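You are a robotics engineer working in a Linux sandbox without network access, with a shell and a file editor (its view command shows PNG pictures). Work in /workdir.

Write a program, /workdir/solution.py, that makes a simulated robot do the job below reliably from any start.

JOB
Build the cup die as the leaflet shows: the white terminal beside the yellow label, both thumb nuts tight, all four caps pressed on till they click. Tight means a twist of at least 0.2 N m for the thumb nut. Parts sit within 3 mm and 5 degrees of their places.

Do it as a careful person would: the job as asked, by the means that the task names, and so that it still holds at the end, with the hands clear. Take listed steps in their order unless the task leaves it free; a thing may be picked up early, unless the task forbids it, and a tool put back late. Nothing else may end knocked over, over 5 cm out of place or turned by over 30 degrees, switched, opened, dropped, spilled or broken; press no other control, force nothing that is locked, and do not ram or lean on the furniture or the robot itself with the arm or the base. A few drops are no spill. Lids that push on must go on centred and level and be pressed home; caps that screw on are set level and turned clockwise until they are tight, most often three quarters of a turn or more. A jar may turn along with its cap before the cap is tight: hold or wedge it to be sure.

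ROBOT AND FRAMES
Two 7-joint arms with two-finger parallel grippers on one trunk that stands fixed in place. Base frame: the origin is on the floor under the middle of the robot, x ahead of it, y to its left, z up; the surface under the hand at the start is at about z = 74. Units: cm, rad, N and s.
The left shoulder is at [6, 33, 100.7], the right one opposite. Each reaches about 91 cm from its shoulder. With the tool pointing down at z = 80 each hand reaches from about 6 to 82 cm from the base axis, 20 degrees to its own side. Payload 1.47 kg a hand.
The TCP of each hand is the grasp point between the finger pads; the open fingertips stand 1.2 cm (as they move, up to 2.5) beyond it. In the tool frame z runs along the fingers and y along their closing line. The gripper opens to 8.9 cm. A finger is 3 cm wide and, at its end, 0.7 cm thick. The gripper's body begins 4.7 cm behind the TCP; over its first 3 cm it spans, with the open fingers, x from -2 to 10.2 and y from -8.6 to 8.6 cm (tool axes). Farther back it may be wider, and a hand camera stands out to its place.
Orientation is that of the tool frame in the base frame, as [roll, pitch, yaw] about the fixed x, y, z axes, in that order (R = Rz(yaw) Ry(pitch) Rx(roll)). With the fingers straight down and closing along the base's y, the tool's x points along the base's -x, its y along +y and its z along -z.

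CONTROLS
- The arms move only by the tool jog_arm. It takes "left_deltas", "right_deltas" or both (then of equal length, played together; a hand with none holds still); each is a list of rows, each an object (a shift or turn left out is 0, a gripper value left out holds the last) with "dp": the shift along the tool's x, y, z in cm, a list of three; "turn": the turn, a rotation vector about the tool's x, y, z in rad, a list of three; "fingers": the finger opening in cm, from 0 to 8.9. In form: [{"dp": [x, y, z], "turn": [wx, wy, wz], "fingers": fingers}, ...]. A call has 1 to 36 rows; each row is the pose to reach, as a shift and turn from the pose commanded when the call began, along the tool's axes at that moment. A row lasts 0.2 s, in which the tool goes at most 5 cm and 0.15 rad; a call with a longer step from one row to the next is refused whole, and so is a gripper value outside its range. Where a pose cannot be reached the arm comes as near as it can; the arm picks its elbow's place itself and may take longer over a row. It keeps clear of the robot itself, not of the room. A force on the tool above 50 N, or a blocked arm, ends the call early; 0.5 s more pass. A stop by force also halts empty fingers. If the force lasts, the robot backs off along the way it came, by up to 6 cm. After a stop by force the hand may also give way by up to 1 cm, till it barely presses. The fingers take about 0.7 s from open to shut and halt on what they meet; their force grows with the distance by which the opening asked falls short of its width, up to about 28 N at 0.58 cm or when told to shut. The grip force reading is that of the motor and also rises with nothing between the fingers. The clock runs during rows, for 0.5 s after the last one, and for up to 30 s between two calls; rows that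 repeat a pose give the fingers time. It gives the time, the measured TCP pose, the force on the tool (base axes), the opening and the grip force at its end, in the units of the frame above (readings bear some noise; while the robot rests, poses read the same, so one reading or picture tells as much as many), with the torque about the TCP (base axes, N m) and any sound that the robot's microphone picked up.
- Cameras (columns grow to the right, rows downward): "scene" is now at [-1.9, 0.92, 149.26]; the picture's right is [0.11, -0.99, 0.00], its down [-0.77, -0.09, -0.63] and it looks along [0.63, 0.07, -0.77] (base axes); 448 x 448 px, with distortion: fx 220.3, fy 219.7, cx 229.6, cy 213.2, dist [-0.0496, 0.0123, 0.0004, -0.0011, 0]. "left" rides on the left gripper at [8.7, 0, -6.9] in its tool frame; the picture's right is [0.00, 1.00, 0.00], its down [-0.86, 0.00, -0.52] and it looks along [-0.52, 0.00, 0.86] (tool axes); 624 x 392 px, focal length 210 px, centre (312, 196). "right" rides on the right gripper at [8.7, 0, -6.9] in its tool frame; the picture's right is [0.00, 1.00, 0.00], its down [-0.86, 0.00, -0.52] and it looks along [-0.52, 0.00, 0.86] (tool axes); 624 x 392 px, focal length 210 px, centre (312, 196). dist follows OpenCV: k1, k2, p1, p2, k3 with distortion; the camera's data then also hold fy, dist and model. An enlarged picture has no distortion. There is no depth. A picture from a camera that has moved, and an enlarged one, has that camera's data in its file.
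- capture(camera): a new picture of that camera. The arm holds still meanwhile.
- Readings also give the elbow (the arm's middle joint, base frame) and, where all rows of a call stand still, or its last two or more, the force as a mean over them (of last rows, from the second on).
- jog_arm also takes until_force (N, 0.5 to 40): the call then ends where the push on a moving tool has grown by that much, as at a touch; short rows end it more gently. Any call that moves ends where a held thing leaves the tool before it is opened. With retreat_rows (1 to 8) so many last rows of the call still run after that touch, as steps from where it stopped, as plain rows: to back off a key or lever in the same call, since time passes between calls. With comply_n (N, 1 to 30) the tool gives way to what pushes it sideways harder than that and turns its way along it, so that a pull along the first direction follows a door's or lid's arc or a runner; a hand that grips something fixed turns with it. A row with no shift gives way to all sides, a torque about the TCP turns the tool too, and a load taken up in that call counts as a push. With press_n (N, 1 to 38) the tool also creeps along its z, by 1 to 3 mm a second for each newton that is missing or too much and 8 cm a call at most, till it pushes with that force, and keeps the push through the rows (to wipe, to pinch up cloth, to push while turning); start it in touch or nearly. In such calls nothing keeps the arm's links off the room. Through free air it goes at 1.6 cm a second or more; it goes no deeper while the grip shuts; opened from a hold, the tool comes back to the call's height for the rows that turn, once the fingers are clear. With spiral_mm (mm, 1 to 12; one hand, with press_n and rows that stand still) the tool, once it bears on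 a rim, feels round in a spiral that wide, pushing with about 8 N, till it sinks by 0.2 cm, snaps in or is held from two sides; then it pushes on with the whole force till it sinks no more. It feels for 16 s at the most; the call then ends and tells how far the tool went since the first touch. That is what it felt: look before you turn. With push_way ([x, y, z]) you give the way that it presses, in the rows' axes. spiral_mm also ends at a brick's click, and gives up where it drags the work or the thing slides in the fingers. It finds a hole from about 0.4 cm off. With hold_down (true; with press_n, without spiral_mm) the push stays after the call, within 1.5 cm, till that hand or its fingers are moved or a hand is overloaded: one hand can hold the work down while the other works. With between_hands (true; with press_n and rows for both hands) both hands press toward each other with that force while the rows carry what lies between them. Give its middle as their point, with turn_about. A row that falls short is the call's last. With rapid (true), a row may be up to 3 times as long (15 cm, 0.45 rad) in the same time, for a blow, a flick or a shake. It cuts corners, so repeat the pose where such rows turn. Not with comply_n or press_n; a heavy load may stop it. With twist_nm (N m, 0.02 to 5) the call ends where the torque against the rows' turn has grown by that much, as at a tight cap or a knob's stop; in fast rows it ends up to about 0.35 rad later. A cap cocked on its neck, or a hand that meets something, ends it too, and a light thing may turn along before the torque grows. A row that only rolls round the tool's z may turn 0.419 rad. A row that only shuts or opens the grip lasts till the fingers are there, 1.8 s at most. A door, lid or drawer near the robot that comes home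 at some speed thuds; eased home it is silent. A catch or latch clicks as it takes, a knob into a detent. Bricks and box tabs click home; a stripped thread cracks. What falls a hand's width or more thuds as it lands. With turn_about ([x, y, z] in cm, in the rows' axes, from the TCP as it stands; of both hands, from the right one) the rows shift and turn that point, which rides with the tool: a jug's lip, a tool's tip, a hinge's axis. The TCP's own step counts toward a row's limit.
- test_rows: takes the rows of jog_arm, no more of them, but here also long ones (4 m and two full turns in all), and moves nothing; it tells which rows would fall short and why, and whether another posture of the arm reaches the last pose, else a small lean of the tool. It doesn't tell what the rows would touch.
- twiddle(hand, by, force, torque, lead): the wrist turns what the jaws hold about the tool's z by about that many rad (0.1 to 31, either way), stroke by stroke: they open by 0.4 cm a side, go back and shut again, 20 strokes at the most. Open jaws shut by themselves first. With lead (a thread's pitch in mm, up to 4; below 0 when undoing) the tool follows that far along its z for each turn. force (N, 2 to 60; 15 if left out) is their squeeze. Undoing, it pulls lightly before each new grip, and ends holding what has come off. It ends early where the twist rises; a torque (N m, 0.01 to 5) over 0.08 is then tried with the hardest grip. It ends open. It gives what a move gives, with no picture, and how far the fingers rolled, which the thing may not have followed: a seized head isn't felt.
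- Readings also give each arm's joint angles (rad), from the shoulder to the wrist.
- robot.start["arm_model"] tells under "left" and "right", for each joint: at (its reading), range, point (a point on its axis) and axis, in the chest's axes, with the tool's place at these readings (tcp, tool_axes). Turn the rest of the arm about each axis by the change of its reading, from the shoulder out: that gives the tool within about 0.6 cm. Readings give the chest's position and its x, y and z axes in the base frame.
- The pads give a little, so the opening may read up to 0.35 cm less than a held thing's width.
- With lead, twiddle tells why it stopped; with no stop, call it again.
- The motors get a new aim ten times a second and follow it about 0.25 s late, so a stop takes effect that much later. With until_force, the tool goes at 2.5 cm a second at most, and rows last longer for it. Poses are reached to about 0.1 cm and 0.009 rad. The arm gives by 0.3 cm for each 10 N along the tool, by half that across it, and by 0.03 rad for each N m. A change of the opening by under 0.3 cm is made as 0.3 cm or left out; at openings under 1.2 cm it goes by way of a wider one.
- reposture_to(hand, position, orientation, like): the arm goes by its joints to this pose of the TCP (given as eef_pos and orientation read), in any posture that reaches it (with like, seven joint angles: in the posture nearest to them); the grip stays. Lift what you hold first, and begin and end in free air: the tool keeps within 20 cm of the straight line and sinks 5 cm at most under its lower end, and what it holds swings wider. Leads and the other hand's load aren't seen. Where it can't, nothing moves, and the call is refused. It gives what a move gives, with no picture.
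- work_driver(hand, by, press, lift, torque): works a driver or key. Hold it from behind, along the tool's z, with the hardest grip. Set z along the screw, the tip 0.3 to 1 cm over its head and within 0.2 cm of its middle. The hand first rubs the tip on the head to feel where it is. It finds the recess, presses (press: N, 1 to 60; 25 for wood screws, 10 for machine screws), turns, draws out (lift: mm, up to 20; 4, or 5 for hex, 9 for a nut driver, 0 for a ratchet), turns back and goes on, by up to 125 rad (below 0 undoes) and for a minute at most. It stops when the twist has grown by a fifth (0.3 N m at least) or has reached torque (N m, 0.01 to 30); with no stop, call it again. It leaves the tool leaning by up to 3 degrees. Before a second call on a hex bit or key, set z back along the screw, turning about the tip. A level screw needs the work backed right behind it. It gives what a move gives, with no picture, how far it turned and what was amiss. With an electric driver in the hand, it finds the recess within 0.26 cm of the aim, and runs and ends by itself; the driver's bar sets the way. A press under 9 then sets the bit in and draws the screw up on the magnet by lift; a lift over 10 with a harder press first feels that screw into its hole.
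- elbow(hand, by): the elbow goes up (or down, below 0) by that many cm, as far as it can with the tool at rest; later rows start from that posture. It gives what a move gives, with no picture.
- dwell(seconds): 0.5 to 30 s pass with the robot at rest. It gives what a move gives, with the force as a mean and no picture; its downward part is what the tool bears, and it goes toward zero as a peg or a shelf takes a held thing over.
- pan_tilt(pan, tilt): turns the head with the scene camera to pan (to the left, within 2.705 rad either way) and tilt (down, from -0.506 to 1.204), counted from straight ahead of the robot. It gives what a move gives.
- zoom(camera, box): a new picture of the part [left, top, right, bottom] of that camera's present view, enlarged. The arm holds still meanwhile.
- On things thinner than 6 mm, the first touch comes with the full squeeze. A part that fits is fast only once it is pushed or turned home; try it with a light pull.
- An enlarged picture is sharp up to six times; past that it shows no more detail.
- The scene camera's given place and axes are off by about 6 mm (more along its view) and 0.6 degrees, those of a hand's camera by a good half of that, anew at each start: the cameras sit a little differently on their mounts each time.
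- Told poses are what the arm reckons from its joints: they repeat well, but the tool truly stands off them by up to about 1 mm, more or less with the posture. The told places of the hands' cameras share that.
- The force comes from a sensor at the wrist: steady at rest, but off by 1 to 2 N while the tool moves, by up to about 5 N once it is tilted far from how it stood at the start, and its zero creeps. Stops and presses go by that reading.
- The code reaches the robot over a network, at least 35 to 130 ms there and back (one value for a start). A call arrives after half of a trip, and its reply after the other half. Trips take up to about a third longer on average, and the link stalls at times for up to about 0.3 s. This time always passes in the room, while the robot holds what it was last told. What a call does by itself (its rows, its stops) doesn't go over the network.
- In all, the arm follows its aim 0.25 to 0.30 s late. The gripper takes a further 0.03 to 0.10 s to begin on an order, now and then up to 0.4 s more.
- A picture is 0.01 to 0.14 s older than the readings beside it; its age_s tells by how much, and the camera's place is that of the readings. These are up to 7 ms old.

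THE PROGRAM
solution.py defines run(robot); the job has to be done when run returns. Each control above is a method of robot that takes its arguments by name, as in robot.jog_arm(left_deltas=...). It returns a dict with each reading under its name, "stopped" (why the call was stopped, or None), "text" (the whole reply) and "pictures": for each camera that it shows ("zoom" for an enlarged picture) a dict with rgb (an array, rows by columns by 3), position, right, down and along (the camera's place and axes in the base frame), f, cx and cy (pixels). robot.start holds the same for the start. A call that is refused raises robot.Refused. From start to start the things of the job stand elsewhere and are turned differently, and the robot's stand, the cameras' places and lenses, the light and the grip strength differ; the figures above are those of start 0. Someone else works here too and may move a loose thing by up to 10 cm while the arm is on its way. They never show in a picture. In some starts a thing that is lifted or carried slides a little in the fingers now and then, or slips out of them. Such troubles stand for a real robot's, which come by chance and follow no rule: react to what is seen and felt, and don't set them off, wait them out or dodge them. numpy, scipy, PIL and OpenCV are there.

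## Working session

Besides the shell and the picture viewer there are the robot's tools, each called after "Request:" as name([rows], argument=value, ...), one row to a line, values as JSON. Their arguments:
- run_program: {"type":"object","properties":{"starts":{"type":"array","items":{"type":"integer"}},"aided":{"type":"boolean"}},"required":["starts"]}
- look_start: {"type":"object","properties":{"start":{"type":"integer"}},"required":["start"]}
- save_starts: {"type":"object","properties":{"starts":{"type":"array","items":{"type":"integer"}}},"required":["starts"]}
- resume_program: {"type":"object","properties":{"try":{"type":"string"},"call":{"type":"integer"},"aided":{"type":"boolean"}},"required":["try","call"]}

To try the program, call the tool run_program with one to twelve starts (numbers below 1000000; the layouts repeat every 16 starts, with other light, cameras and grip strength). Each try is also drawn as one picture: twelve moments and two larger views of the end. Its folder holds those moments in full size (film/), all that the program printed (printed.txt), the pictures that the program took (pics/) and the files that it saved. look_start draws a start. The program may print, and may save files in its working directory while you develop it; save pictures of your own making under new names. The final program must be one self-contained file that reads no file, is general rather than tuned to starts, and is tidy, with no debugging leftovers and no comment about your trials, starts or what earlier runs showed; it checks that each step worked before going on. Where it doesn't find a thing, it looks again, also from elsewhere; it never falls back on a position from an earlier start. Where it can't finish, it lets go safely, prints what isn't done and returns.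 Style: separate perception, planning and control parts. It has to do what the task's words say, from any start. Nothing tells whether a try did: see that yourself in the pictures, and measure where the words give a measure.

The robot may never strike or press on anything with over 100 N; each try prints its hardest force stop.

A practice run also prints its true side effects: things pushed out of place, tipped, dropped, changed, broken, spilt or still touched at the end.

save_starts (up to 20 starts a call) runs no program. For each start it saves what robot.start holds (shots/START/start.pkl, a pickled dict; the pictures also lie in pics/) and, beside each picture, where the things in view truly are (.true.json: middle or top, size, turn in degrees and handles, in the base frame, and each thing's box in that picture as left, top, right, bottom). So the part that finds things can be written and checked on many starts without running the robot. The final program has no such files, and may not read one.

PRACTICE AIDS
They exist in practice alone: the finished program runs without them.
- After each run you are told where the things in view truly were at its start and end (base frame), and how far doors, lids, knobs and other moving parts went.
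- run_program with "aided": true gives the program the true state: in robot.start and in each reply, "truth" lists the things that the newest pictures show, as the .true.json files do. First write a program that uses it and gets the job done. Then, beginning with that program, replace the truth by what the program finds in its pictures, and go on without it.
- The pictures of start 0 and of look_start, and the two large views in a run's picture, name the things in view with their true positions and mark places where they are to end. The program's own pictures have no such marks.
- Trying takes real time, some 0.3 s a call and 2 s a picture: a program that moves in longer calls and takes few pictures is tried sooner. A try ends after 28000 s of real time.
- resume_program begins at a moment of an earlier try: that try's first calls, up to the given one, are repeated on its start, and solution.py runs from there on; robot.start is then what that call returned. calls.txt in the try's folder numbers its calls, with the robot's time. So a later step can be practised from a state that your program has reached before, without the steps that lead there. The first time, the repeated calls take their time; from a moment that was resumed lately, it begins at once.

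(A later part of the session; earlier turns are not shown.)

```bash
cd /workdir && ls && wc -l src/*.py && cat src/a_geom.py src/b_shape.py
```

```text
Kleft.pkl
coll.py
dev.py
dev0.py
dims.py
dims2.py
dims3.py
kin0.py
kin1.py
lay.py
mont.py
ortho.py
pics
runs
shots
solution.py
src
start0
t0.py
t1.py
v
  114 src/a_geom.py
  153 src/b_shape.py
  126 src/c_parts.py
  289 src/d_view.py
  129 src/e_world.py
   56 src/f_kin.py
  195 src/g_plan.py
  116 src/h_hand.py
 1178 total
"""Builds the cup die from its twenty loose parts, in the order of the leaflet.

Perception matches edge models of the parts to the hand cameras' pictures, planning picks
grasps and paths over a height map of what was seen, and control moves the hands by feel.
Lengths are in cm, angles in rad and forces in N. A pose is a 4 x 4 matrix.
"""

from dataclasses import dataclass, field, replace
from functools import cached_property, lru_cache

import cv2
import numpy as np
from scipy.optimize import linprog
from scipy.spatial.transform import Rotation

# ======================================================================================
# Geometry
# ======================================================================================

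X, Y, Z = np.eye(3)
DEG = np.pi / 180


def pose(position=(0, 0, 0), turn=(0, 0, 0)):
    """Pose(s) from position(s) and rotation vector(s)."""
    position, turn = np.broadcast_arrays(np.asarray(position, float), np.asarray(turn, float))
    out = np.zeros(position.shape[:-1] + (4, 4))
    matrices = Rotation.from_rotvec(turn.reshape(-1, 3).copy()).as_matrix()
    out[..., :3, :3] = matrices.reshape(position.shape + (3,))
    out[..., :3, 3] = position
    out[..., 3, 3] = 1
    return out


def pose_from_axes(position, axes):
    return pose(position, Rotation.from_matrix(np.transpose(axes)).as_rotvec())


def spin(axis, angle):
    return pose(turn=np.multiply.outer(angle, axis))


def inverse(frame):
    return np.linalg.inv(frame)


def rotate(frame, vectors):
    return np.asarray(vectors) @ np.swapaxes(frame[..., :3, :3], -1, -2)


def apply(frame, points):
    """Points (M x 3) of one or many frames, in the frames' parent."""
    return rotate(frame, points) + frame[..., None, :3, 3]


def place(frame, point):
    """One point of one or many frames, in the frames' parent."""
    return apply(frame, [point])[..., 0, :]


def origin(frame):
    return frame[..., :3, 3]


def raised(frame, height):
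    return pose(np.multiply.outer(height, Z)) @ frame


def turn_of(frame):
    matrices = frame[..., :3, :3]
    return Rotation.from_matrix(matrices.reshape(-1, 3, 3)).as_rotvec().reshape(matrices.shape[:-1])


def norm(vectors):
    return np.linalg.norm(vectors, axis=-1)


def unit(vectors):
    return vectors / np.maximum(norm(vectors), 1e-9)[..., None]


def wrap(angle):
    return (angle + np.pi) % (2 * np.pi) - np.pi


def grid(*axes):
    return np.stack(np.meshgrid(*axes, indexing="ij"), -1).reshape(-1, len(axes))


def around(count):
    return np.arange(count) * 2 * np.pi / count


def angle_between(one, other):
    return np.arctan2(norm(np.cross(one, other)), np.sum(one * other, -1))


def swing(start, end):
    """Rotation vector of the shortest turn that takes one direction to another."""
    return unit(np.cross(start, end)) * angle_between(start, end)[..., None]


def tool_pose(position, heading, tilt=0.0):
    """A hand pointing down, its camera looking toward `heading`; tilt > 0 raises the camera."""
    return pose(position) @ spin(Z, heading) @ spin(Y, np.pi + np.asarray(tilt))


def lean_and_heading(tool):
    """Splits a tool's orientation into a lean (rotation vector) from straight down and a heading."""
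    lean = swing(-Z, tool[..., :3, 2])
    upright = pose(turn=-lean) @ tool
    return lean, np.arctan2(-upright[..., 0, 1], upright[..., 1, 1])


class Shape:
    """A rigid thing: edges that show in pictures, and solids that hide edges or stand in the way."""

    def __init__(self, pitch=0.2):
        self.pitch = pitch
        self.points = np.zeros((0, 3))
        self.tangents = np.zeros((0, 3))
        self.depths = np.zeros(0)       # how far an edge lies down a bore
        self.boxes = []                 # (low corner, high corner)
        self.drums = []                 # (x, low z, its radius, high z, its radius)
        self.bores = []                 # (x, radius)

    def _add(self, points, tangents, depth=0.0):
        self.points = np.r_[self.points, points]
        self.tangents = np.r_[self.tangents, np.broadcast_to(tangents, points.shape)]
        self.depths = np.r_[self.depths, np.full(len(points), depth)]
        return self

    def _shares(self, length, least):
        count = max(least, int(length / self.pitch))
        return (np.arange(count) + 0.5) / count

    def line(self, start, end):
        way = np.subtract(end, start)
        return self._add(start + np.outer(self._shares(norm(way), 1), way), unit(way))

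    def circle(self, radius, z, x=0.0, depth=0.0):
        angles = 2 * np.pi * self._shares(2 * np.pi * radius, 16)
        cos, sin, zero = np.cos(angles), np.sin(angles), 0 * angles
        return self._add(np.c_[x + radius * cos, radius * sin, z + zero], np.c_[-sin, cos, zero], depth)

    def rectangle(self, low, high, z):
        corners = [(low[0], low[1], z), (high[0], low[1], z), (high[0], high[1], z), (low[0], high[1], z)]
        for i in range(4):
            self.line(corners[i - 1], corners[i])
        return self

    def box(self, one, other):
        low, high = np.minimum(one, other), np.maximum(one, other)
        self.boxes.append((low, high))
        for x, y in grid((low[0], high[0]), (low[1], high[1])):
            self.line((x, y, low[2]), (x, y, high[2]))
        return self.rectangle(low, high, low[2]).rectangle(low, high, high[2])

    def lathe(self, *profile, at=(0.0,)):
        """Turned bodies at these x, from (radius, z) pairs listed from the bottom up."""
        for x in at:
            for radius, z in profile:
                self.circle(radius, z, x)
            self.drums += [(x, z0, r0, z1, r1) for (r0, z0), (r1, z1) in zip(profile, profile[1:]) if z1 > z0]
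        return self

    def bore(self, radius, top, chamfer=0.0, at=(0.0,), bottom=None):
        """Upright holes at these x that open at the height `top` (and `bottom`)."""
        for x in at:
            self.bores.append((x, radius + chamfer))
            self.circle(radius + chamfer, top, x)
            if chamfer:
                self.circle(radius, top - chamfer, x, chamfer)
            if bottom is not None:
                self.circle(radius, bottom, x)
        return self

    @cached_property
    def low(self):
        return self.points.min(0)

    @cached_property
    def high(self):
        return self.points.max(0)

    @cached_property
    def centre(self):
        return (self.low + self.high) / 2

    @cached_property
    def radius(self):
        return norm(self.points - self.centre).max()

    @lru_cache(maxsize=256)
    def skin(self, pitch):
        """Points on all faces, at most `pitch` apart."""
        def span(start, end):
            return np.linspace(start, end, int(abs(end - start) / pitch) + 2)

        faces = []
        for low, high in self.boxes:
            faces += [grid(*[(low[i], high[i]) if i == axis else span(low[i], high[i]) for i in range(3)])
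                      for axis in range(3)]
        for x, z0, r0, z1, r1 in self.drums:
            rims = [(np.interp(z, (z0, z1), (r0, r1)), z) for z in span(z0, z1)]
            rims += [(r, z0) for r in span(0, r0)] + [(r, z1) for r in span(0, r1)]
            for r, z in rims:
                angles = around(int(2 * np.pi * r / pitch) + 1)
                faces.append(np.c_[x + r * np.cos(angles), r * np.sin(angles), z + 0 * angles])
        return np.concatenate(faces)

    @cached_property
    def paint(self):
        """A few dozen points that show the body's colour from any side."""
        points = self.skin(self.radius / 15)
        for x, radius in self.bores:
            points = points[norm(points[:, :2] - (x, 0)) > radius + 0.1]
        points = points[np.random.default_rng(0).permutation(len(points))[:40]]
        return self.centre + 0.9 * (points - self.centre)

    def outline(self, eyes, stride=1):
        """Edge points, their tangents and whether they show, for N eye places in the shape's frame."""
        points = [np.broadcast_to(self.points[::stride], (len(eyes),) + self.points[::stride].shape)]
        tangents = [np.broadcast_to(self.tangents[::stride], points[0].shape)]
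        valid = [np.ones(points[0].shape[:2], bool)]
        for x, z0, r0, z1, r1 in self.drums:
            shares = self._shares((z1 - z0) / stride, int(z1 - z0 > 0.3))[None, :, None]
            offset = eyes[:, :2] - (x, 0)
            cosine = (r0 + (r1 - r0) * (eyes[:, 2] - z0) / (z1 - z0)) / np.maximum(norm(offset), 1e-6)
            for side in (-1, 1):
                angle = np.arctan2(offset[:, 1], offset[:, 0]) + side * np.arccos(np.clip(cosine, -1, 1))
                outward = np.c_[np.cos(angle), np.sin(angle), 0 * angle][:, None]
                way = (r1 - r0) * outward + (z1 - z0) * Z
                points.append((x, 0, z0) + r0 * outward + shares * way)
                tangents.append(np.broadcast_to(unit(way), points[-1].shape))
                valid.append(np.broadcast_to(np.abs(cosine[:, None]) < 1, points[-1].shape[:2]))
        points, tangents, valid = (np.concatenate(item, 1) for item in (points, tangents, valid))
        mouths = points.copy()
        mouths[:, :len(self.depths[::stride]), 2] += self.depths[::stride]
        return points, tangents, valid & ~self.hides(mouths, eyes[:, None])

    def hides(self, points, eye, margin=-0.008):
        """Whether a solid, grown by `margin`, lies between each point and the eye."""
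        ray = eye - points
        (px, py, pz), (rx, ry, rz) = np.moveaxis(points, -1, 0), np.moveaxis(np.where(ray == 0, 1e-9, ray), -1, 0)

        def through(start, way, low, high, enter=0.0, leave=1.0):
            one, other = (low - margin - start) / way, (high + margin - start) / way
            return np.maximum(enter, np.minimum(one, other)), np.minimum(leave, np.maximum(one, other))

        hidden = np.zeros(px.shape, bool)
        for low, high in self.boxes:
            span = through(px, rx, low[0], high[0], *through(py, ry, low[1], high[1]))
            hidden |= np.less(*through(pz, rz, low[2], high[2], *span))
        for x, z0, r0, z1, r1 in self.drums:
            enter, leave = through(pz, rz, z0, z1)
            slope = (r1 - r0) / (z1 - z0)
            radius, growth = r0 + margin + slope * (pz - z0), slope * rz
            a = rx ** 2 + ry ** 2 - growth ** 2
            b = (px - x) * rx + py * ry - radius * growth
            c = (px - x) ** 2 + py ** 2 - radius ** 2
            closest = np.clip(-b / np.maximum(a, 1e-6), enter, leave)
            inside = [(a * t + 2 * b) * t + c < 0 for t in (enter, leave, closest)]
            hidden |= (enter < leave) & (inside[0] | inside[1] | inside[2])
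        return hidden
```

```bash
cd /workdir && cat src/c_parts.py src/d_view.py
```

```text
# ======================================================================================
# The things of the job. Each stands on its own z = 0 (the die base: its top face), and its
# x runs along the die, so that the yellow label and the white terminal lie toward -y.
# ======================================================================================

STUDS, NESTS, BUSHES = (-7.9, 7.9), (-2.9, 2.9), (-12.4, 12.4)


@dataclass(eq=False)
class Kind:
    name: str
    shape: Shape
    colour: str
    width: float = 0.0              # between the fingers
    levels: tuple = ()              # heights on the part at which the fingertips may end
    round: bool = False
    reversible: bool = False        # a plate may lie end for end, a round part upside down
    upright: float = 0.8            # cosine of the most that the hand may lean when it puts the part in
    mark: tuple = None              # (colour, points) of a patch that tells its ends apart


@dataclass(eq=False)
class Thing:
    kind: Kind
    pose: np.ndarray
    loose: bool = False

    @property
    def centre(self):
        return place(self.pose, self.kind.shape.centre)


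def plate(length, width, thickness):
    return Shape(0.3).box((-length / 2, -width / 2, 0), (length / 2, width / 2, thickness))


def turned(*profile):
    return Shape(0.15).lathe(*profile)


def patch(low, high, z):
    return grid(np.linspace(low[0], high[0], 6), np.linspace(low[1], high[1], 2), [z])


TRAY = Kind("tray", plate(80, 32, 1.2), "wood")
LEAFLET = Kind("leaflet", plate(42, 29.7, 0.1), "white")
HOLDER = Kind("pillar holder", turned((1.7, 0), (1.7, 3)).bore(0.97, 3), "wood", round=True)
BASE = Kind("die base",
            Shape(0.25).box((-14.93, -4.39, -1.6), (14.93, 4.39, 0)).rectangle((-8.5, -4.27), (0.5, -2.96), 0)
            .lathe((0.4, 0), (0.4, 5.65), (0.3, 5.75), at=STUDS)
            .lathe((1.6, 0), (1.6, 3), at=BUSHES).bore(0.83, 3, 0.15, at=BUSHES),
            "steel", mark=("yellow", patch((-8, -4), (0, -3.2), 0)))
INSULATOR = Kind("insulating plate", plate(18.8, 5.18, 0.8).bore(0.46, 0.8, at=STUDS),
                 "brown", 5.18, (0.2, 0.4), reversible=True)
HEATER = Kind("heater plate",
              plate(18.8, 5.18, 1.2).bore(0.46, 1.2, at=STUDS).bore(0.95, 1.2, at=NESTS)
              .box((4.2, -3.8, 0.2), (6.6, -2.6, 1.06)),
              "black", 5.18, (0.25, 0.6), mark=("white", patch((4.5, -3.5), (6.3, -2.9), 1.06)))
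CAVITY = Kind("cavity block", plate(18.8, 5.18, 2.2).bore(0.46, 2.2, at=STUDS).bore(2.12, 2.2, at=NESTS),
              "steel", 5.18, (0.5, 1.0), reversible=True)
PUNCH_PLATE = Kind("punch plate", plate(29, 4.2, 1.2).bore(0.84, 1.2, at=BUSHES).bore(0.48, 1.2, at=NESTS),
                   "teal", 4.2, (0.25, 0.65), reversible=True)
PLUG = Kind("ejector plug", turned((0.8, 0), (0.9, 0.1), (0.9, 1.85), (0.75, 2)), "brass", 1.8, (1.35, 0.8), round=True)
NUT = Kind("thumb nut", turned((1, 0), (1, 0.5), (1.31, 0.5), (1.29, 1.6)).bore(0.42, 1.6, 0.07),
           "brass", 2.65, (0.55,), round=True, upright=0.999, mark=("dark", patch((-0.1, -0.1), (0.1, 0.1), 1.55)))
PUNCH = Kind("cup punch",
             turned((1.27, 0), (2, 1.35), (1.65, 1.35), (1.65, 4.65), (1.5, 4.8), (0.4, 4.8), (0.4, 6.8), (0.22, 7.1)),
             "steel", 3.3, (2.6, 3.2), round=True)
RING = Kind("draw ring", turned((2.5, 0), (2.5, 0.95), (2.45, 1)).bore(1.72, 1, 0.06, bottom=0),
            "brass", 5.0, (0.25, 0.55), round=True, reversible=True)
PILLAR = Kind("guide pillar", turned((0.7, 0), (0.8, 0.1), (0.8, 10.7), (0.5, 11)), "steel", 1.6, (7.5, 6.0), round=True)
SPRING = Kind("rubber spring", turned((1.6, 0), (1.6, 4.6)).bore(0.87, 4.6, bottom=0),
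              "red", 3.2, (2.0, 3.0, 1.0), round=True, reversible=True)
PILLAR_CAP = Kind("pillar cap", turned((1.3, 0), (1.3, 1.15), (1.3, 1.5), (1.1, 1.7)), 
                  "yellow", 2.6, (0.4, 0.9), round=True, mark=("yellow", patch((-0.1, -0.1), (0.1, 0.1), 1.7)))
PUNCH_CAP = Kind("punch cap", turned((0.9, 0), (0.9, 1.03), (0.9, 1.5), (0.7, 1.7)), "black", 1.8, (0.4, 0.9), round=True)


@dataclass(eq=False)
class Step:
    """One part of the leaflet: its place on the base, and what it is lined up with at which height."""
    kind: Kind
    x: float
    z: float
    guide: Kind
    entry: float
    part: Thing = None      # once it is in

    @property
    def name(self):
        return self.kind.name if not self.x else f"{'left' if self.x < 0 else 'right'} {self.kind.name}"


def leaflet():
    table = [(INSULATOR, [0], 0.0, BASE, 5.75), (HEATER, [0], 0.8, BASE, 5.75), (PLUG, NESTS, 0.8, HEATER, 2.0),
             (CAVITY, [0], 2.0, BASE, 5.75), (NUT, STUDS, 4.2, BASE, 5.75), (PUNCH, NESTS, 2.82, CAVITY, 4.2),
             (RING, NESTS, 4.2, PUNCH, 7.62), (PILLAR, BUSHES, 0.0, BASE, 3.0), (SPRING, BUSHES, 3.0, PILLAR, 11.0),
             (PUNCH_PLATE, [0], 7.6, BASE, 11.0), (PILLAR_CAP, BUSHES, 9.85, PUNCH_PLATE, 11.0),
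             (PUNCH_CAP, NESTS, 8.8, PUNCH_PLATE, 9.92)]
    return [Step(kind, x, *rest) for kind, places, *rest in table for x in places]


CAMERA_MOUNT = pose_from_axes((8.7, 0, -6.95), [(0, 1, 0), (-0.856, 0, -0.517), (-0.517, 0, 0.856)])


def fingertip(width):
    """How far the fingertips stand beyond the TCP at this opening."""
    return np.sqrt(5.5 ** 2 - (width / 2 - 0.9) ** 2) - 3


@lru_cache(maxsize=128)
def gripper(width, whole=False):
    """What the hand's camera sees of the gripper, or the whole hand up to the wrist; in the tool's frame."""
    shape, half, tip = Shape(9), width / 2, fingertip(width)
    for side in (-1, 1):
        shape.box((-1.5, side * half, tip - 1.1), (1.5, side * (half + 0.7), tip))
        shape.box((-1.5, side * half, tip - 4.1), (1.5, side * (half + 1.35), tip - 1.1))
        shape.box((-1.5, side * half, -7), (1.5, side * (half + 1.8), tip - 3.9))
        shape.box((-1.5, side * half, -8), (1.5, side * (5.5 + 0.75 * half), -4.2))
    shape.box((-2.2, -5.2, -8), (2.9, 5.2, -4.7))
    if whole:
        shape.box((-6, -5.2, -12), (3.8, 5.2, -8)).box((3.8, -2.2, -12), (10.7, 2.2, -6.2))
        shape.lathe((5.5, -30), (5, -12))
    return Kind("gripper", shape, "black")


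# ======================================================================================
# Perception
# ======================================================================================

DIRECTIONS = 8

# Lowest and highest redness, yellowness and brightness; see View.shades.
COLOURS = {name: np.array(limits) for name, limits in {
    "wood": [(0.12, 0.25, -9), (0.45, 0.85, 9)],
    "brown": [(0.28, 0.0, -9), (0.8, 0.3, 9)],
    "red": [(0.75, -0.3, -9), (9, 0.6, 9)],
    "teal": [(-9, -0.4, -9), (-0.18, 0.1, 9)],
    "brass": [(0.05, 0.85, -9), (0.55, 9, 9)],
    "yellow": [(0.05, 0.7, -9), (0.45, 9, 9)],
    "steel": [(-0.15, -0.1, -9), (0.2, 0.35, 9)],
    "black": [(-0.2, -0.25, -9), (0.2, 0.25, -0.3)],
    "white": [(-0.12, -0.1, 0.15), (0.15, 0.3, 9)],
    "dark": [(-9, -9, -9), (9, 9, -0.25)],
}.items()}


@dataclass(eq=False)
class Lens:
    """How a hand's camera truly sits on its mount, and its colour cast."""
    error: np.ndarray = field(default_factory=pose)
    grey: np.ndarray = field(default_factory=lambda: np.ones(3))


class View:
    """One picture with its camera, the fingers that stand in it, and its edges and colours."""

    def __init__(self, picture, lens, width):
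        self.lens = lens
        self.told = pose_from_axes(picture["position"], [picture[axis] for axis in ("right", "down", "along")])
        self.tool = self.told @ inverse(CAMERA_MOUNT)
        self.fingers = Thing(gripper(round(width, 1)), self.tool)
        self.focal = picture["f"]
        self.middle = np.array([picture["cx"], picture["cy"]]) - 0.5
        self.rgb = cv2.GaussianBlur(np.asarray(picture["rgb"], np.float32), (0, 0), 0.9)
        self.size = np.array(self.rgb.shape[1::-1])
        self.tones = 16 * np.sqrt(self.rgb + 10)

    @property
    def frame(self):
        return self.told @ self.lens.error

    def project(self, points):
        """Pixels of points, and how many pixels a centimetre spans there."""
        local = (points - origin(self.frame)) @ self.frame[:3, :3]
        scale = self.focal / np.maximum(local[..., 2], 0.1)
        return local[..., :2] * scale[..., None] + self.middle, scale

    def holds(self, pixels, border=3):
        return ((pixels > border) & (pixels < self.size - 1 - border)).all(-1)

    def clear(self, points, screens):
        """Whether neither the fingers nor any of the screening things hides each point."""
        eye, free = origin(self.frame), np.ones(len(points), bool)
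        for thing in (self.fingers, *screens):
            near = norm(np.cross(unit(points - eye), thing.centre - eye)) < thing.kind.shape.radius
            if near.any():
                local = inverse(thing.pose)
                margin = 0.1 if thing is self.fingers else -0.04
                free[near] &= ~thing.kind.shape.hides(apply(local, points[near]), place(local, eye), margin)
        return free

    def lookup(self, pixels):
        column, row = np.moveaxis(np.clip(pixels + 0.5, 0, self.size - 1).astype(int), -1, 0)
        return row, column

    @cached_property
    def slopes(self):
        """The steepest of the three colours' slopes along the columns and rows, and the level of the grain."""
        both = np.stack([cv2.Sobel(self.tones, cv2.CV_32F, *order, scale=1 / 8) for order in ((1, 0), (0, 1))], -1)
        steepest = np.take_along_axis(both, norm(both).argmax(-1)[..., None, None], 2)[:, :, 0]
        return steepest, max(0.35, float(np.median(norm(steepest))))

    @cached_property
    def edge_gaps(self):
        """For each edge direction, the distance in pixels to the nearest edge that runs that way."""
        slopes, grain = self.slopes
        across, down = (np.ascontiguousarray(100 * slopes[..., i]).astype(np.int16) for i in range(2))
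        edges = cv2.Canny(across, down, 250 * grain, 450 * grain, L2gradient=True) > 0
        direction = np.arctan2(slopes[..., 0], -slopes[..., 1])
        others = [~edges | (np.abs(wrap(2 * direction - double)) > 46 * DEG) for double in around(DIRECTIONS)]
        return np.array([cv2.distanceTransform(mask.astype(np.uint8), cv2.DIST_L2, 3) for mask in others], np.float16)

    def edge_gap(self, points, tangents):
        """Distance in cm from points to the picture's edges that run along their tangents."""
        pixels, scale = self.project(points)
        way = self.project(points + 0.01 * tangents)[0] - pixels
        direction = np.round(np.arctan2(way[..., 1], way[..., 0]) * DIRECTIONS / np.pi).astype(int) % DIRECTIONS
        return np.maximum(self.edge_gaps[(direction, *self.lookup(pixels))] - 0.5, 0) / scale

    def edge_offsets(self, pixels, normals, window):
        """How far along each normal the likeliest edge lies, in pixels, and whether there is one."""
        steps = np.arange(-int(window) - 2, int(window) + 3)
        line = pixels[:, None] + steps[:, None] * normals[:, None]
        along = normals[:, None, ::-1] * (1, -1)
        profile = np.mean([cv2.remap(self.tones, (line + side * along).astype(np.float32), None, cv2.INTER_LINEAR,
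                                     borderMode=cv2.BORDER_REPLICATE) for side in (-1.5, 0, 1.5)], 0)
        slope = norm(profile[:, 2:] - profile[:, :-2]) / (2 * self.slopes[1])
        before, peak, after, steps = slope[:, :-2], slope[:, 1:-1], slope[:, 2:], steps[2:-2]
        merit = np.where((peak >= before) & (peak > after) & (peak > 3), np.minimum(peak, 15), 0)
        merit = merit * np.exp(-0.5 * (steps / (0.6 * window)) ** 2)
        best = np.arange(len(merit)), merit.argmax(1)
        between = 0.5 * (before - after)[best] / np.minimum((before - 2 * peak + after)[best], -1e-6)
        return steps[best[1]] + between, merit[best] > 0

    @cached_property
    def shades(self):
        """Per pixel: redness, yellowness and brightness, on log scales."""
        red, green, blue = np.moveaxis(np.log((self.rgb + 3) / self.lens.grey), -1, 0)
        brightness = np.maximum(red, green)
        return np.stack([red - green, green - blue, brightness - np.median(brightness)], -1)

    def tint(self, points, colour):
        """From 0 to 1, how well the picture's colour at each point agrees with a named colour."""
        low, high = COLOURS[colour]
        pixels = self.lookup(self.project(points)[0])
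        shades = self.shades[pixels]
        beyond = np.maximum(np.maximum(low - shades, shades - high), 0) / (0.08, 0.12, 0.2)
        glare = colour in ("brass", "steel") and self.rgb[pixels].max(-1, initial=0) > 235
        return np.maximum(np.exp(-np.sum(beyond ** 2, -1)), glare)


def edge_equations(view, shape, frame, screens, window):
    """Matches a posed shape's outline to the picture. Gives the points, the ways in which a shift of
    theirs would show, the shifts that the picture asks for (cm), and the weights of these."""
    points, tangents, shown = (item[0] for item in shape.outline(place(inverse(frame), origin(view.frame))[None]))
    points, tangents = apply(frame, points[shown]), rotate(frame, tangents[shown])
    shown = view.holds(view.project(points)[0]) & view.clear(points, screens)
    points, tangents = points[shown], tangents[shown]
    if not len(points):
        return points, points, np.zeros(0), np.zeros(0)
    pixels, scale = view.project(points)
    ways = unit(np.cross(tangents, points - origin(view.frame)))
    along = unit(view.project(points + 0.01 * tangents)[0] - pixels)
    normals = along[:, ::-1] * (1, -1)
    gains = np.sum((view.project(points + 0.01 * ways)[0] - pixels) * normals, 1) / 0.01
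    window = np.clip(window * np.median(scale), 1.6, 40)
    offsets, found = view.edge_offsets(pixels, normals, window)
    noise = np.hypot(0.3 * window / scale, 0.01)
    weights = found / (1 + (offsets / (0.4 * window)) ** 2) ** 2 / noise ** 2 * min(1, 60 / len(points))
    return points, ways, offsets / gains, weights


def moved(frame, pivot, change):
    """A frame after a shift and a turn about `pivot`, given as six numbers in the base's axes."""
    return pose(pivot + change[..., :3], change[..., 3:]) @ pose(-pivot) @ frame


def fit(thing, views, spread, screens=(), axes=np.eye(3), start=None):
    """The pose at which a thing's outline lies on the pictures' edges. `spread` tells how far it may be
    from where it is thought to be: three shifts and three turns, along `axes`."""
    basis = np.kron(np.eye(2), axes)
    prior = basis @ np.diag(1 / np.square(spread)) @ basis.T
    frame = thing.pose if start is None else start
    for width in (0.15, 0.15, 0.1, 0.07, 0.05, 0.03, 0.03):
        centre = place(frame, thing.kind.shape.centre)
        normal, right = prior.copy(), -prior @ np.r_[centre - thing.centre, turn_of(frame @ inverse(thing.pose))]
        for view in views:
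            points, ways, shifts, weights = edge_equations(view, thing.kind.shape, frame, screens, width)
            rows = np.c_[ways, np.cross(points - centre, ways)]
            normal += rows.T @ (weights[:, None] * rows)
            right += rows.T @ (weights * shifts)
        frame = moved(frame, centre, np.linalg.solve(normal, right))
    return frame


def edge_share(shape, frames, views, tolerance, screens=(), stride=1):
    """For each pose, the share of the shape's visible outline that lies on edges of the pictures."""
    hits, seen, whole = np.zeros(len(frames)), np.zeros(len(frames)), np.ones(len(frames))
    for view in views:
        pixels, scale = view.project(place(frames, shape.centre))
        near = view.holds(pixels, -shape.radius * scale[:, None]) & (scale < view.focal)
        if not near.any():
            continue
        points, tangents, shown = shape.outline(place(inverse(frames[near]), origin(view.frame)), stride)
        points, tangents = apply(frames[near], points), rotate(frames[near], tangents)
        whole[near] = shown.sum(1)
        shown &= view.holds(view.project(points)[0])
        shown[shown] = view.clear(points[shown], screens)
        hits[near] += np.sum(shown * np.exp(-(view.edge_gap(points, tangents) / tolerance) ** 2), 1)
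        seen[near] += shown.sum(1)
    return hits / np.maximum(seen, 0.3 * whole)


def average_over(views, points, measure):
    """Mean of a measure over each row of points and all the views that hold them."""
    total, count = np.zeros(len(points)), np.zeros(len(points))
    for view in views:
        inside = view.holds(view.project(points)[0])
        rows = inside.any(1)
        total[rows] += np.sum(measure(view, rows) * inside[rows], 1)
        count += inside.sum(1)
    return total / np.maximum(count, 0.3 * points.shape[1])


def colour_share(colour, patch_points, frames, views):
    points = apply(frames, patch_points)
    return average_over(views, points, lambda view, rows: view.tint(points[rows], colour))


def locate(thing, views, spread, screens=(), axes=np.eye(3)):
    """Looks for a thing within about `spread` of its pose. Gives the pose and how much of the outline agrees."""
    shape, spread, basis = thing.kind.shape, np.asarray(spread), np.kron(np.eye(2), axes)
    random, levers = np.random.default_rng(0), np.repeat([1, shape.radius], 3)
    middle, scatter, stride = np.zeros(6), spread, max(1, len(shape.points) // 100)
    for _ in range(5):
        changes = np.r_[[middle], middle + scatter * random.normal(size=(160, 6))]
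        tolerance = np.clip(0.5 * np.max(scatter * levers), 0.05, 0.6)
        merit = edge_share(shape, moved(thing.pose, thing.centre, changes @ basis.T), views, tolerance, screens, stride)
        best = changes[np.argsort(0.004 * norm(changes / spread) ** 2 - merit)[:12]]
        middle, scatter = best[:4].mean(0), 0.7 * best.std(0) + 0.15 * scatter
    frame = fit(thing, views, spread, screens, axes, moved(thing.pose, thing.centre, basis @ middle))
    if thing.kind.round:
        frame = pose(origin(frame), swing(thing.pose[:3, 2], frame[:3, 2])) @ pose(turn=turn_of(thing.pose))
    return frame, edge_share(shape, frame[None], views, 0.07, screens)[0]


def calibrate(lens, base, views, spread):
    """Finds how a camera sits on its mount, and the die base's pose, from views of the base all round.
    Gives the share of the base's outline that then agrees with the views."""
    matches = []
    for view in views:
        frame, share = locate(base, [view], spread * np.array([1, 1, 1, 0.01, 0.01, 0.03]))
        points, ways, shifts, weights = edge_equations(view, base.kind.shape, frame, (), 0.05)
        rays = unit(points + shifts[:, None] * ways - origin(view.frame))
        planes = unit(ways - rays * np.sum(ways * rays, 1)[:, None]) @ view.frame[:3, :3]
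        matches.append((view, apply(inverse(frame), points), planes, weights * share ** 4))
    prior = np.array([3, 3, 3, 0.002, 0.002, 0.1, 0.4, 0.4, 0.7, 0.005, 0.005, 0.005]) ** -2
    for outlier in np.geomspace(2, 0.1, 8):
        normal = np.diag(prior)
        right = -prior * np.r_[0, 0, 0, swing(Z, base.pose[:3, 2]), origin(lens.error), turn_of(lens.error)]
        for view, model, planes, weights in matches:
            points, ways = apply(base.pose, model), rotate(view.frame, planes)
            seen = apply(inverse(view.frame), points)
            shifts = -np.sum(seen * planes, 1)
            weights = 0.1 * weights / (1 + (shifts / outlier) ** 2)
            rows = np.c_[ways, np.cross(points - base.centre, ways), -planes, -np.cross(seen, planes)]
            normal += rows.T @ (weights[:, None] * rows)
            right += rows.T @ (weights * shifts)
        change = np.linalg.solve(normal, right)
        base.pose = moved(base.pose, base.centre, change[:6])
        lens.error = lens.error @ pose(change[6:9], change[9:])
    return edge_share(base.kind.shape, base.pose[None], views, 0.1)[0]


def looks_right(kind, frames, views):
    """From 0 to 1, how well the colours at each pose agree with this kind of thing."""
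    merit = colour_share(kind.colour, kind.shape.paint, frames, views)
    return merit * (0.3 + 0.7 * colour_share(*kind.mark, frames, views)) if kind.mark else merit


def attitudes(kind, tumbled):
    """Poses in which a kind of thing can rest on z = 0, its middle over the origin."""
    if not kind.round:
        turns = spin(Z, around(72)[:36 if kind.reversible else 72])
    elif not tumbled:
        turns = pose()[None]
    else:
        lying = spin(Z, around(24)[:12 if kind.reversible else 24]) @ spin(Y, np.pi / 2)
        turns = np.r_[[pose()], lying] if kind.reversible else np.r_[[pose(), spin(Y, np.pi)], lying]
    turns = turns @ pose(-kind.shape.centre)
    return raised(turns, -apply(turns, kind.shape.points)[..., 2].min(1))


def suggest(kind, view, spots, turns):
    """Poses over the given spots at which one picture shows roughly this thing's colour and top edges."""
    spots = spots[view.holds(view.project(spots + kind.shape.centre[2] * Z)[0])]
    frames, merits = [np.zeros((0, 4, 4))], [np.zeros(0)]
    for turn in turns:
        hopeful = spots[view.tint(spots[:, None] + apply(turn, kind.shape.paint[:8]), kind.colour).mean(1) > 0.45]
        points, tangents, shown = (item[0] for item in kind.shape.outline(place(inverse(turn), 35 * Z)[None]))
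        some = np.random.default_rng(0).permutation(np.flatnonzero(shown))[:20]
        gaps = view.edge_gap(hopeful[:, None] + apply(turn, points[some]), rotate(turn, tangents[some]))
        merit = np.exp(-(gaps / (0.25 if kind.round else 0.6)) ** 2).mean(1)
        best = np.argsort(-merit)[:60]
        frames.append(pose(hopeful[best]) @ turn)
        merits.append(merit[best])
    return np.concatenate(frames)[np.argsort(-np.concatenate(merits))[:60]]


def play(kind):
    """How far a roughly known, resting thing may be off: three shifts and three turns."""
    return np.array([0.3, 0.3, 0.08, 0.01, 0.01, 0.12] if kind.round else [0.5, 0.5, 0.12, 0.02, 0.02, 0.03])
```

```bash
cd /workdir && cat src/e_world.py src/f_kin.py
```

```text
class Relief:
    """Heights of the table and of the given things on it, seen from above."""

    CELL, CORNER, CELLS = 0.25, np.array([0, -90]), np.array([480, 720])

    def __init__(self, table, things):
        self.heights = np.full(self.CELLS, table, np.float32)
        for thing in things:
            points = apply(thing.pose, thing.kind.shape.skin(self.CELL))
            np.maximum.at(self.heights, self.cells(points), points[:, 2].astype(np.float32))
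        self.grown = {}

    def cells(self, points):
        index = np.clip(((points[..., :2] - self.CORNER) / self.CELL).astype(int), 0, self.CELLS - 1)
        return index[..., 0], index[..., 1]

    def under(self, points, margin=0.25):
        """The greatest height within `margin` of each point."""
        if margin not in self.grown:
            size = 2 * round(margin / self.CELL) + 1
            self.grown[margin] = cv2.dilate(self.heights, cv2.getStructuringElement(cv2.MORPH_ELLIPSE, (size, size)))
        return self.grown[margin][self.cells(points)]


class World:
    """What is known of the table and the things on it."""

    AREA = np.array([(24, -60), (90, 60)])
    SURE = 0.42     # the merit from which a match counts

    def __init__(self):
        self.table = 74.0
        self.things = []
        self.base = None

    def others(self, *without):
        return [thing for thing in self.things if thing not in without]

    def screens(self, *without):
        return [thing for thing in self.others(*without) if thing.kind is not TRAY]

    def relief(self, *without):
        return Relief(self.table, self.others(*without))

    def loose(self, kind):
        return [thing for thing in self.things if thing.kind is kind and thing.loose]

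    def spots(self, step, middle=None, reach=99, on_die=False):
        """Free places at which a thing may rest; with `on_die`, also those on top of the fixed things."""
        low, high = self.AREA if middle is None else np.clip([middle[:2] - reach, middle[:2] + reach], *self.AREA)
        spots = grid(np.arange(low[0], high[0], step), np.arange(low[1], high[1], step), [0.0])
        ground = [thing for thing in self.things if thing.kind is TRAY or (on_die and not thing.loose)]
        spots[:, 2] = Relief(self.table, ground).under(spots, 0)
        return spots[self.relief().under(spots) < spots[:, 2] + (2 if on_die else 0.3)]

    def settled(self, thing):
        """The pose in which a plate comes to rest where it is: flat, or leaning on an edge."""
        shape, (low, high) = thing.kind.shape, thing.kind.shape.boxes[0]
        flat = pose(turn=swing(thing.pose[:3, 2], Z)) @ pose(turn=turn_of(thing.pose))
        sole = rotate(flat, grid(*(np.arange(low[i] + 0.1, high[i], 0.25) for i in range(2)), [0]))
        middle = place(thing.pose, high[2] * Z)
        heights = self.relief(thing).under(middle + sole, 0)
        height, *slope = linprog([1, 0, 0], -np.c_[np.ones(len(sole)), sole[:, :2]], -heights, bounds=(None, None)).x
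        leaning = pose(turn=swing(Z, unit(Z - (*slope, 0)))) @ flat
        return pose((*(middle - high[2] * leaning[:3, 2])[:2], height)) @ leaning

    def refine(self, thing, views):
        """Corrects the pose of a resting thing; gives the merit of the match."""
        screens = self.screens(thing)
        thing.pose, share = locate(thing, views, play(thing.kind), screens)
        if thing.kind.levels and not thing.kind.round:
            frame, other = locate(replace(thing, pose=self.settled(thing)), views, play(thing.kind) / 2, screens)
            if other > share - 0.1:
                thing.pose, share = frame, other
        return share * looks_right(thing.kind, thing.pose[None], views)[0]

    def taken(self, thing):
        """Whether a like thing is already known in that place."""
        return any(other.kind is thing.kind and norm(other.centre - thing.centre) < 0.8 * max(thing.kind.width, 2)
                   for other in self.others(thing))

    def best_match(self, kind, frames, views):
        """Refines the likeliest of the given poses; gives the thing if one of them is a match."""
        stride, tolerance = max(1, len(kind.shape.points) // 60), 0.25 if kind.round else 0.5
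        merits = looks_right(kind, frames, views) * edge_share(kind.shape, frames, views, tolerance, self.screens(), stride)
        best, best_merit = None, self.SURE
        for _ in range(6):
            if merits.max(initial=0) < 0.8 * best_merit:
                break
            thing = Thing(kind, frames[merits.argmax()], loose=bool(kind.levels))
            alike = norm(turn_of(frames @ inverse(thing.pose))) < 0.3
            merits[alike & (norm(origin(frames) - origin(thing.pose)) < 1)] = 0
            merit = self.refine(thing, views)
            if merit > best_merit and not self.taken(thing):
                best, best_merit = thing, merit
        return best

    def search(self, kind, views, middle=None, reach=99, tumbled=False):
        """Looks for one more thing of a kind in the pictures, and takes note of it if it is there."""
        turns = attitudes(kind, tumbled)
        spots = self.spots(0.4 if kind.round else 0.7, middle, reach, on_die=tumbled and middle is not None)
        if kind is BASE:
            spots += TRAY.shape.high[2] * Z
        thing = self.best_match(kind, np.concatenate([suggest(kind, view, spots, turns) for view in views]), views)
        if thing:
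            self.things.append(thing)
        return thing

    def search_furniture(self, views):
        """Finds the tray under the base and the leaflet behind it; both stand square to the base."""
        ground = self.base.pose @ pose((0, 0, BASE.shape.low[2] - TRAY.shape.high[2]))
        self.table = origin(ground)[2]
        easel = raised(spin(X, 60 * DEG) @ pose(-LEAFLET.shape.low[1] * Y), 0.4)
        for kind, stance, depths in ((TRAY, pose(), (-12, 12)), (LEAFLET, easel, (10, 45))):
            frames = ground @ pose(grid(np.arange(-20, 21), np.arange(*depths, 0.7), [0])) @ stance
            thing = self.best_match(kind, frames, views)
            if thing is None:
                return False
            self.things.append(thing)
        return True

    def note_pillar(self, holder, views):
        """Takes note of the pillar in a holder, if there is one."""
        pillar = Thing(PILLAR, holder.pose, loose=True)
        pillar.pose, share = locate(pillar, views, (0.1, 0.1, 0.1, 0.015, 0.015, 0.01), self.screens())
        if share > self.SURE:
            self.things.append(pillar)


# ======================================================================================
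# Planning
# ======================================================================================


class Arm:
    """Kinematics of one arm, solved with the elbow straight up."""

    FREE = [0, 1, 3, 4, 5, 6]

    def __init__(self, model, chest):
        self.rest = np.array(model["at"])
        self.limits = np.array(model["range"])
        self.points = apply(chest, model["point"])
        self.axes = unit(rotate(chest, model["axis"]))
        self.tool = chest @ pose_from_axes(model["tcp"], model["tool_axes"])
        self.shoulder = self.points[1]
        self.sense = np.sign(self.axes[0][2])

    def forward(self, joints):
        """Tool pose, joint places and joint axes for each row of joint angles."""
        frame = np.broadcast_to(np.eye(4), (len(joints), 4, 4))
        points, axes = [], []
        for point, axis, angle in zip(self.points, self.axes, (joints - self.rest).T):
            points.append(place(frame, point))
            axes.append(frame[:, :3, :3] @ axis)
            frame = frame @ (pose(point) @ spin(axis, angle) @ pose(-point))
        return frame @ self.tool, np.stack(points, 1), np.stack(axes, 1)

    def solve(self, tools):
        """Joint angles, whether they reach each tool pose within the limits, and the joints' places."""
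        tools = tools.reshape(-1, 4, 4)
        wrist = origin(tools) - 22 * tools[:, :3, 2] - self.shoulder
        azimuth = np.arctan2(wrist[:, 1], wrist[:, 0])
        joints = np.tile([0, 0.3, 0, 1.7, 0, 1.1, 0.0], (len(tools), 1))
        joints[:, 0] = self.sense * azimuth
        joints[:, 6] = self.sense * wrap(azimuth + np.pi - lean_and_heading(tools)[1])
        for _ in range(16):
            now, points, axes = self.forward(joints)
            error = np.c_[(origin(tools) - origin(now)) / 30, turn_of(tools @ inverse(now))]
            effect = np.concatenate([np.cross(axes, origin(now)[:, None] - points) / 30, axes], -1)[:, self.FREE]
            step = np.linalg.solve(effect @ np.swapaxes(effect, 1, 2) + 1e-3 * np.eye(6), effect @ error[..., None])
            joints[:, self.FREE] += step[..., 0] / np.maximum(1, np.abs(step).max(1) / 0.4)
            joints[:, 3] = np.maximum(joints[:, 3], 0.55)
        joints[:, 6] = wrap(joints[:, 6])
        return joints, norm(error) < 2e-3, points

    def strain(self, tools):
        """How awkward each tool pose is for the arm; infinite where it is out of reach."""
        joints, reached, _ = self.solve(tools)
        stretch, fold, wrist, roll = joints[:, 3], joints[:, 3], np.abs(joints[:, 5]), np.abs(joints[:, 6])
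        reached &= (fold < 2.75) & (roll < 2.75) & (np.abs(joints[:, 4]) < 2.4) & (joints[:, 5] > -1.4)
        excess = [2 * (0.85 - stretch), 2 * (fold - 2.5), 2 * (0.35 - wrist), 1.5 * (roll - 2.2)]
        return np.where(reached, np.maximum(excess, 0).sum(0) + 0.05 * roll, np.inf)
```

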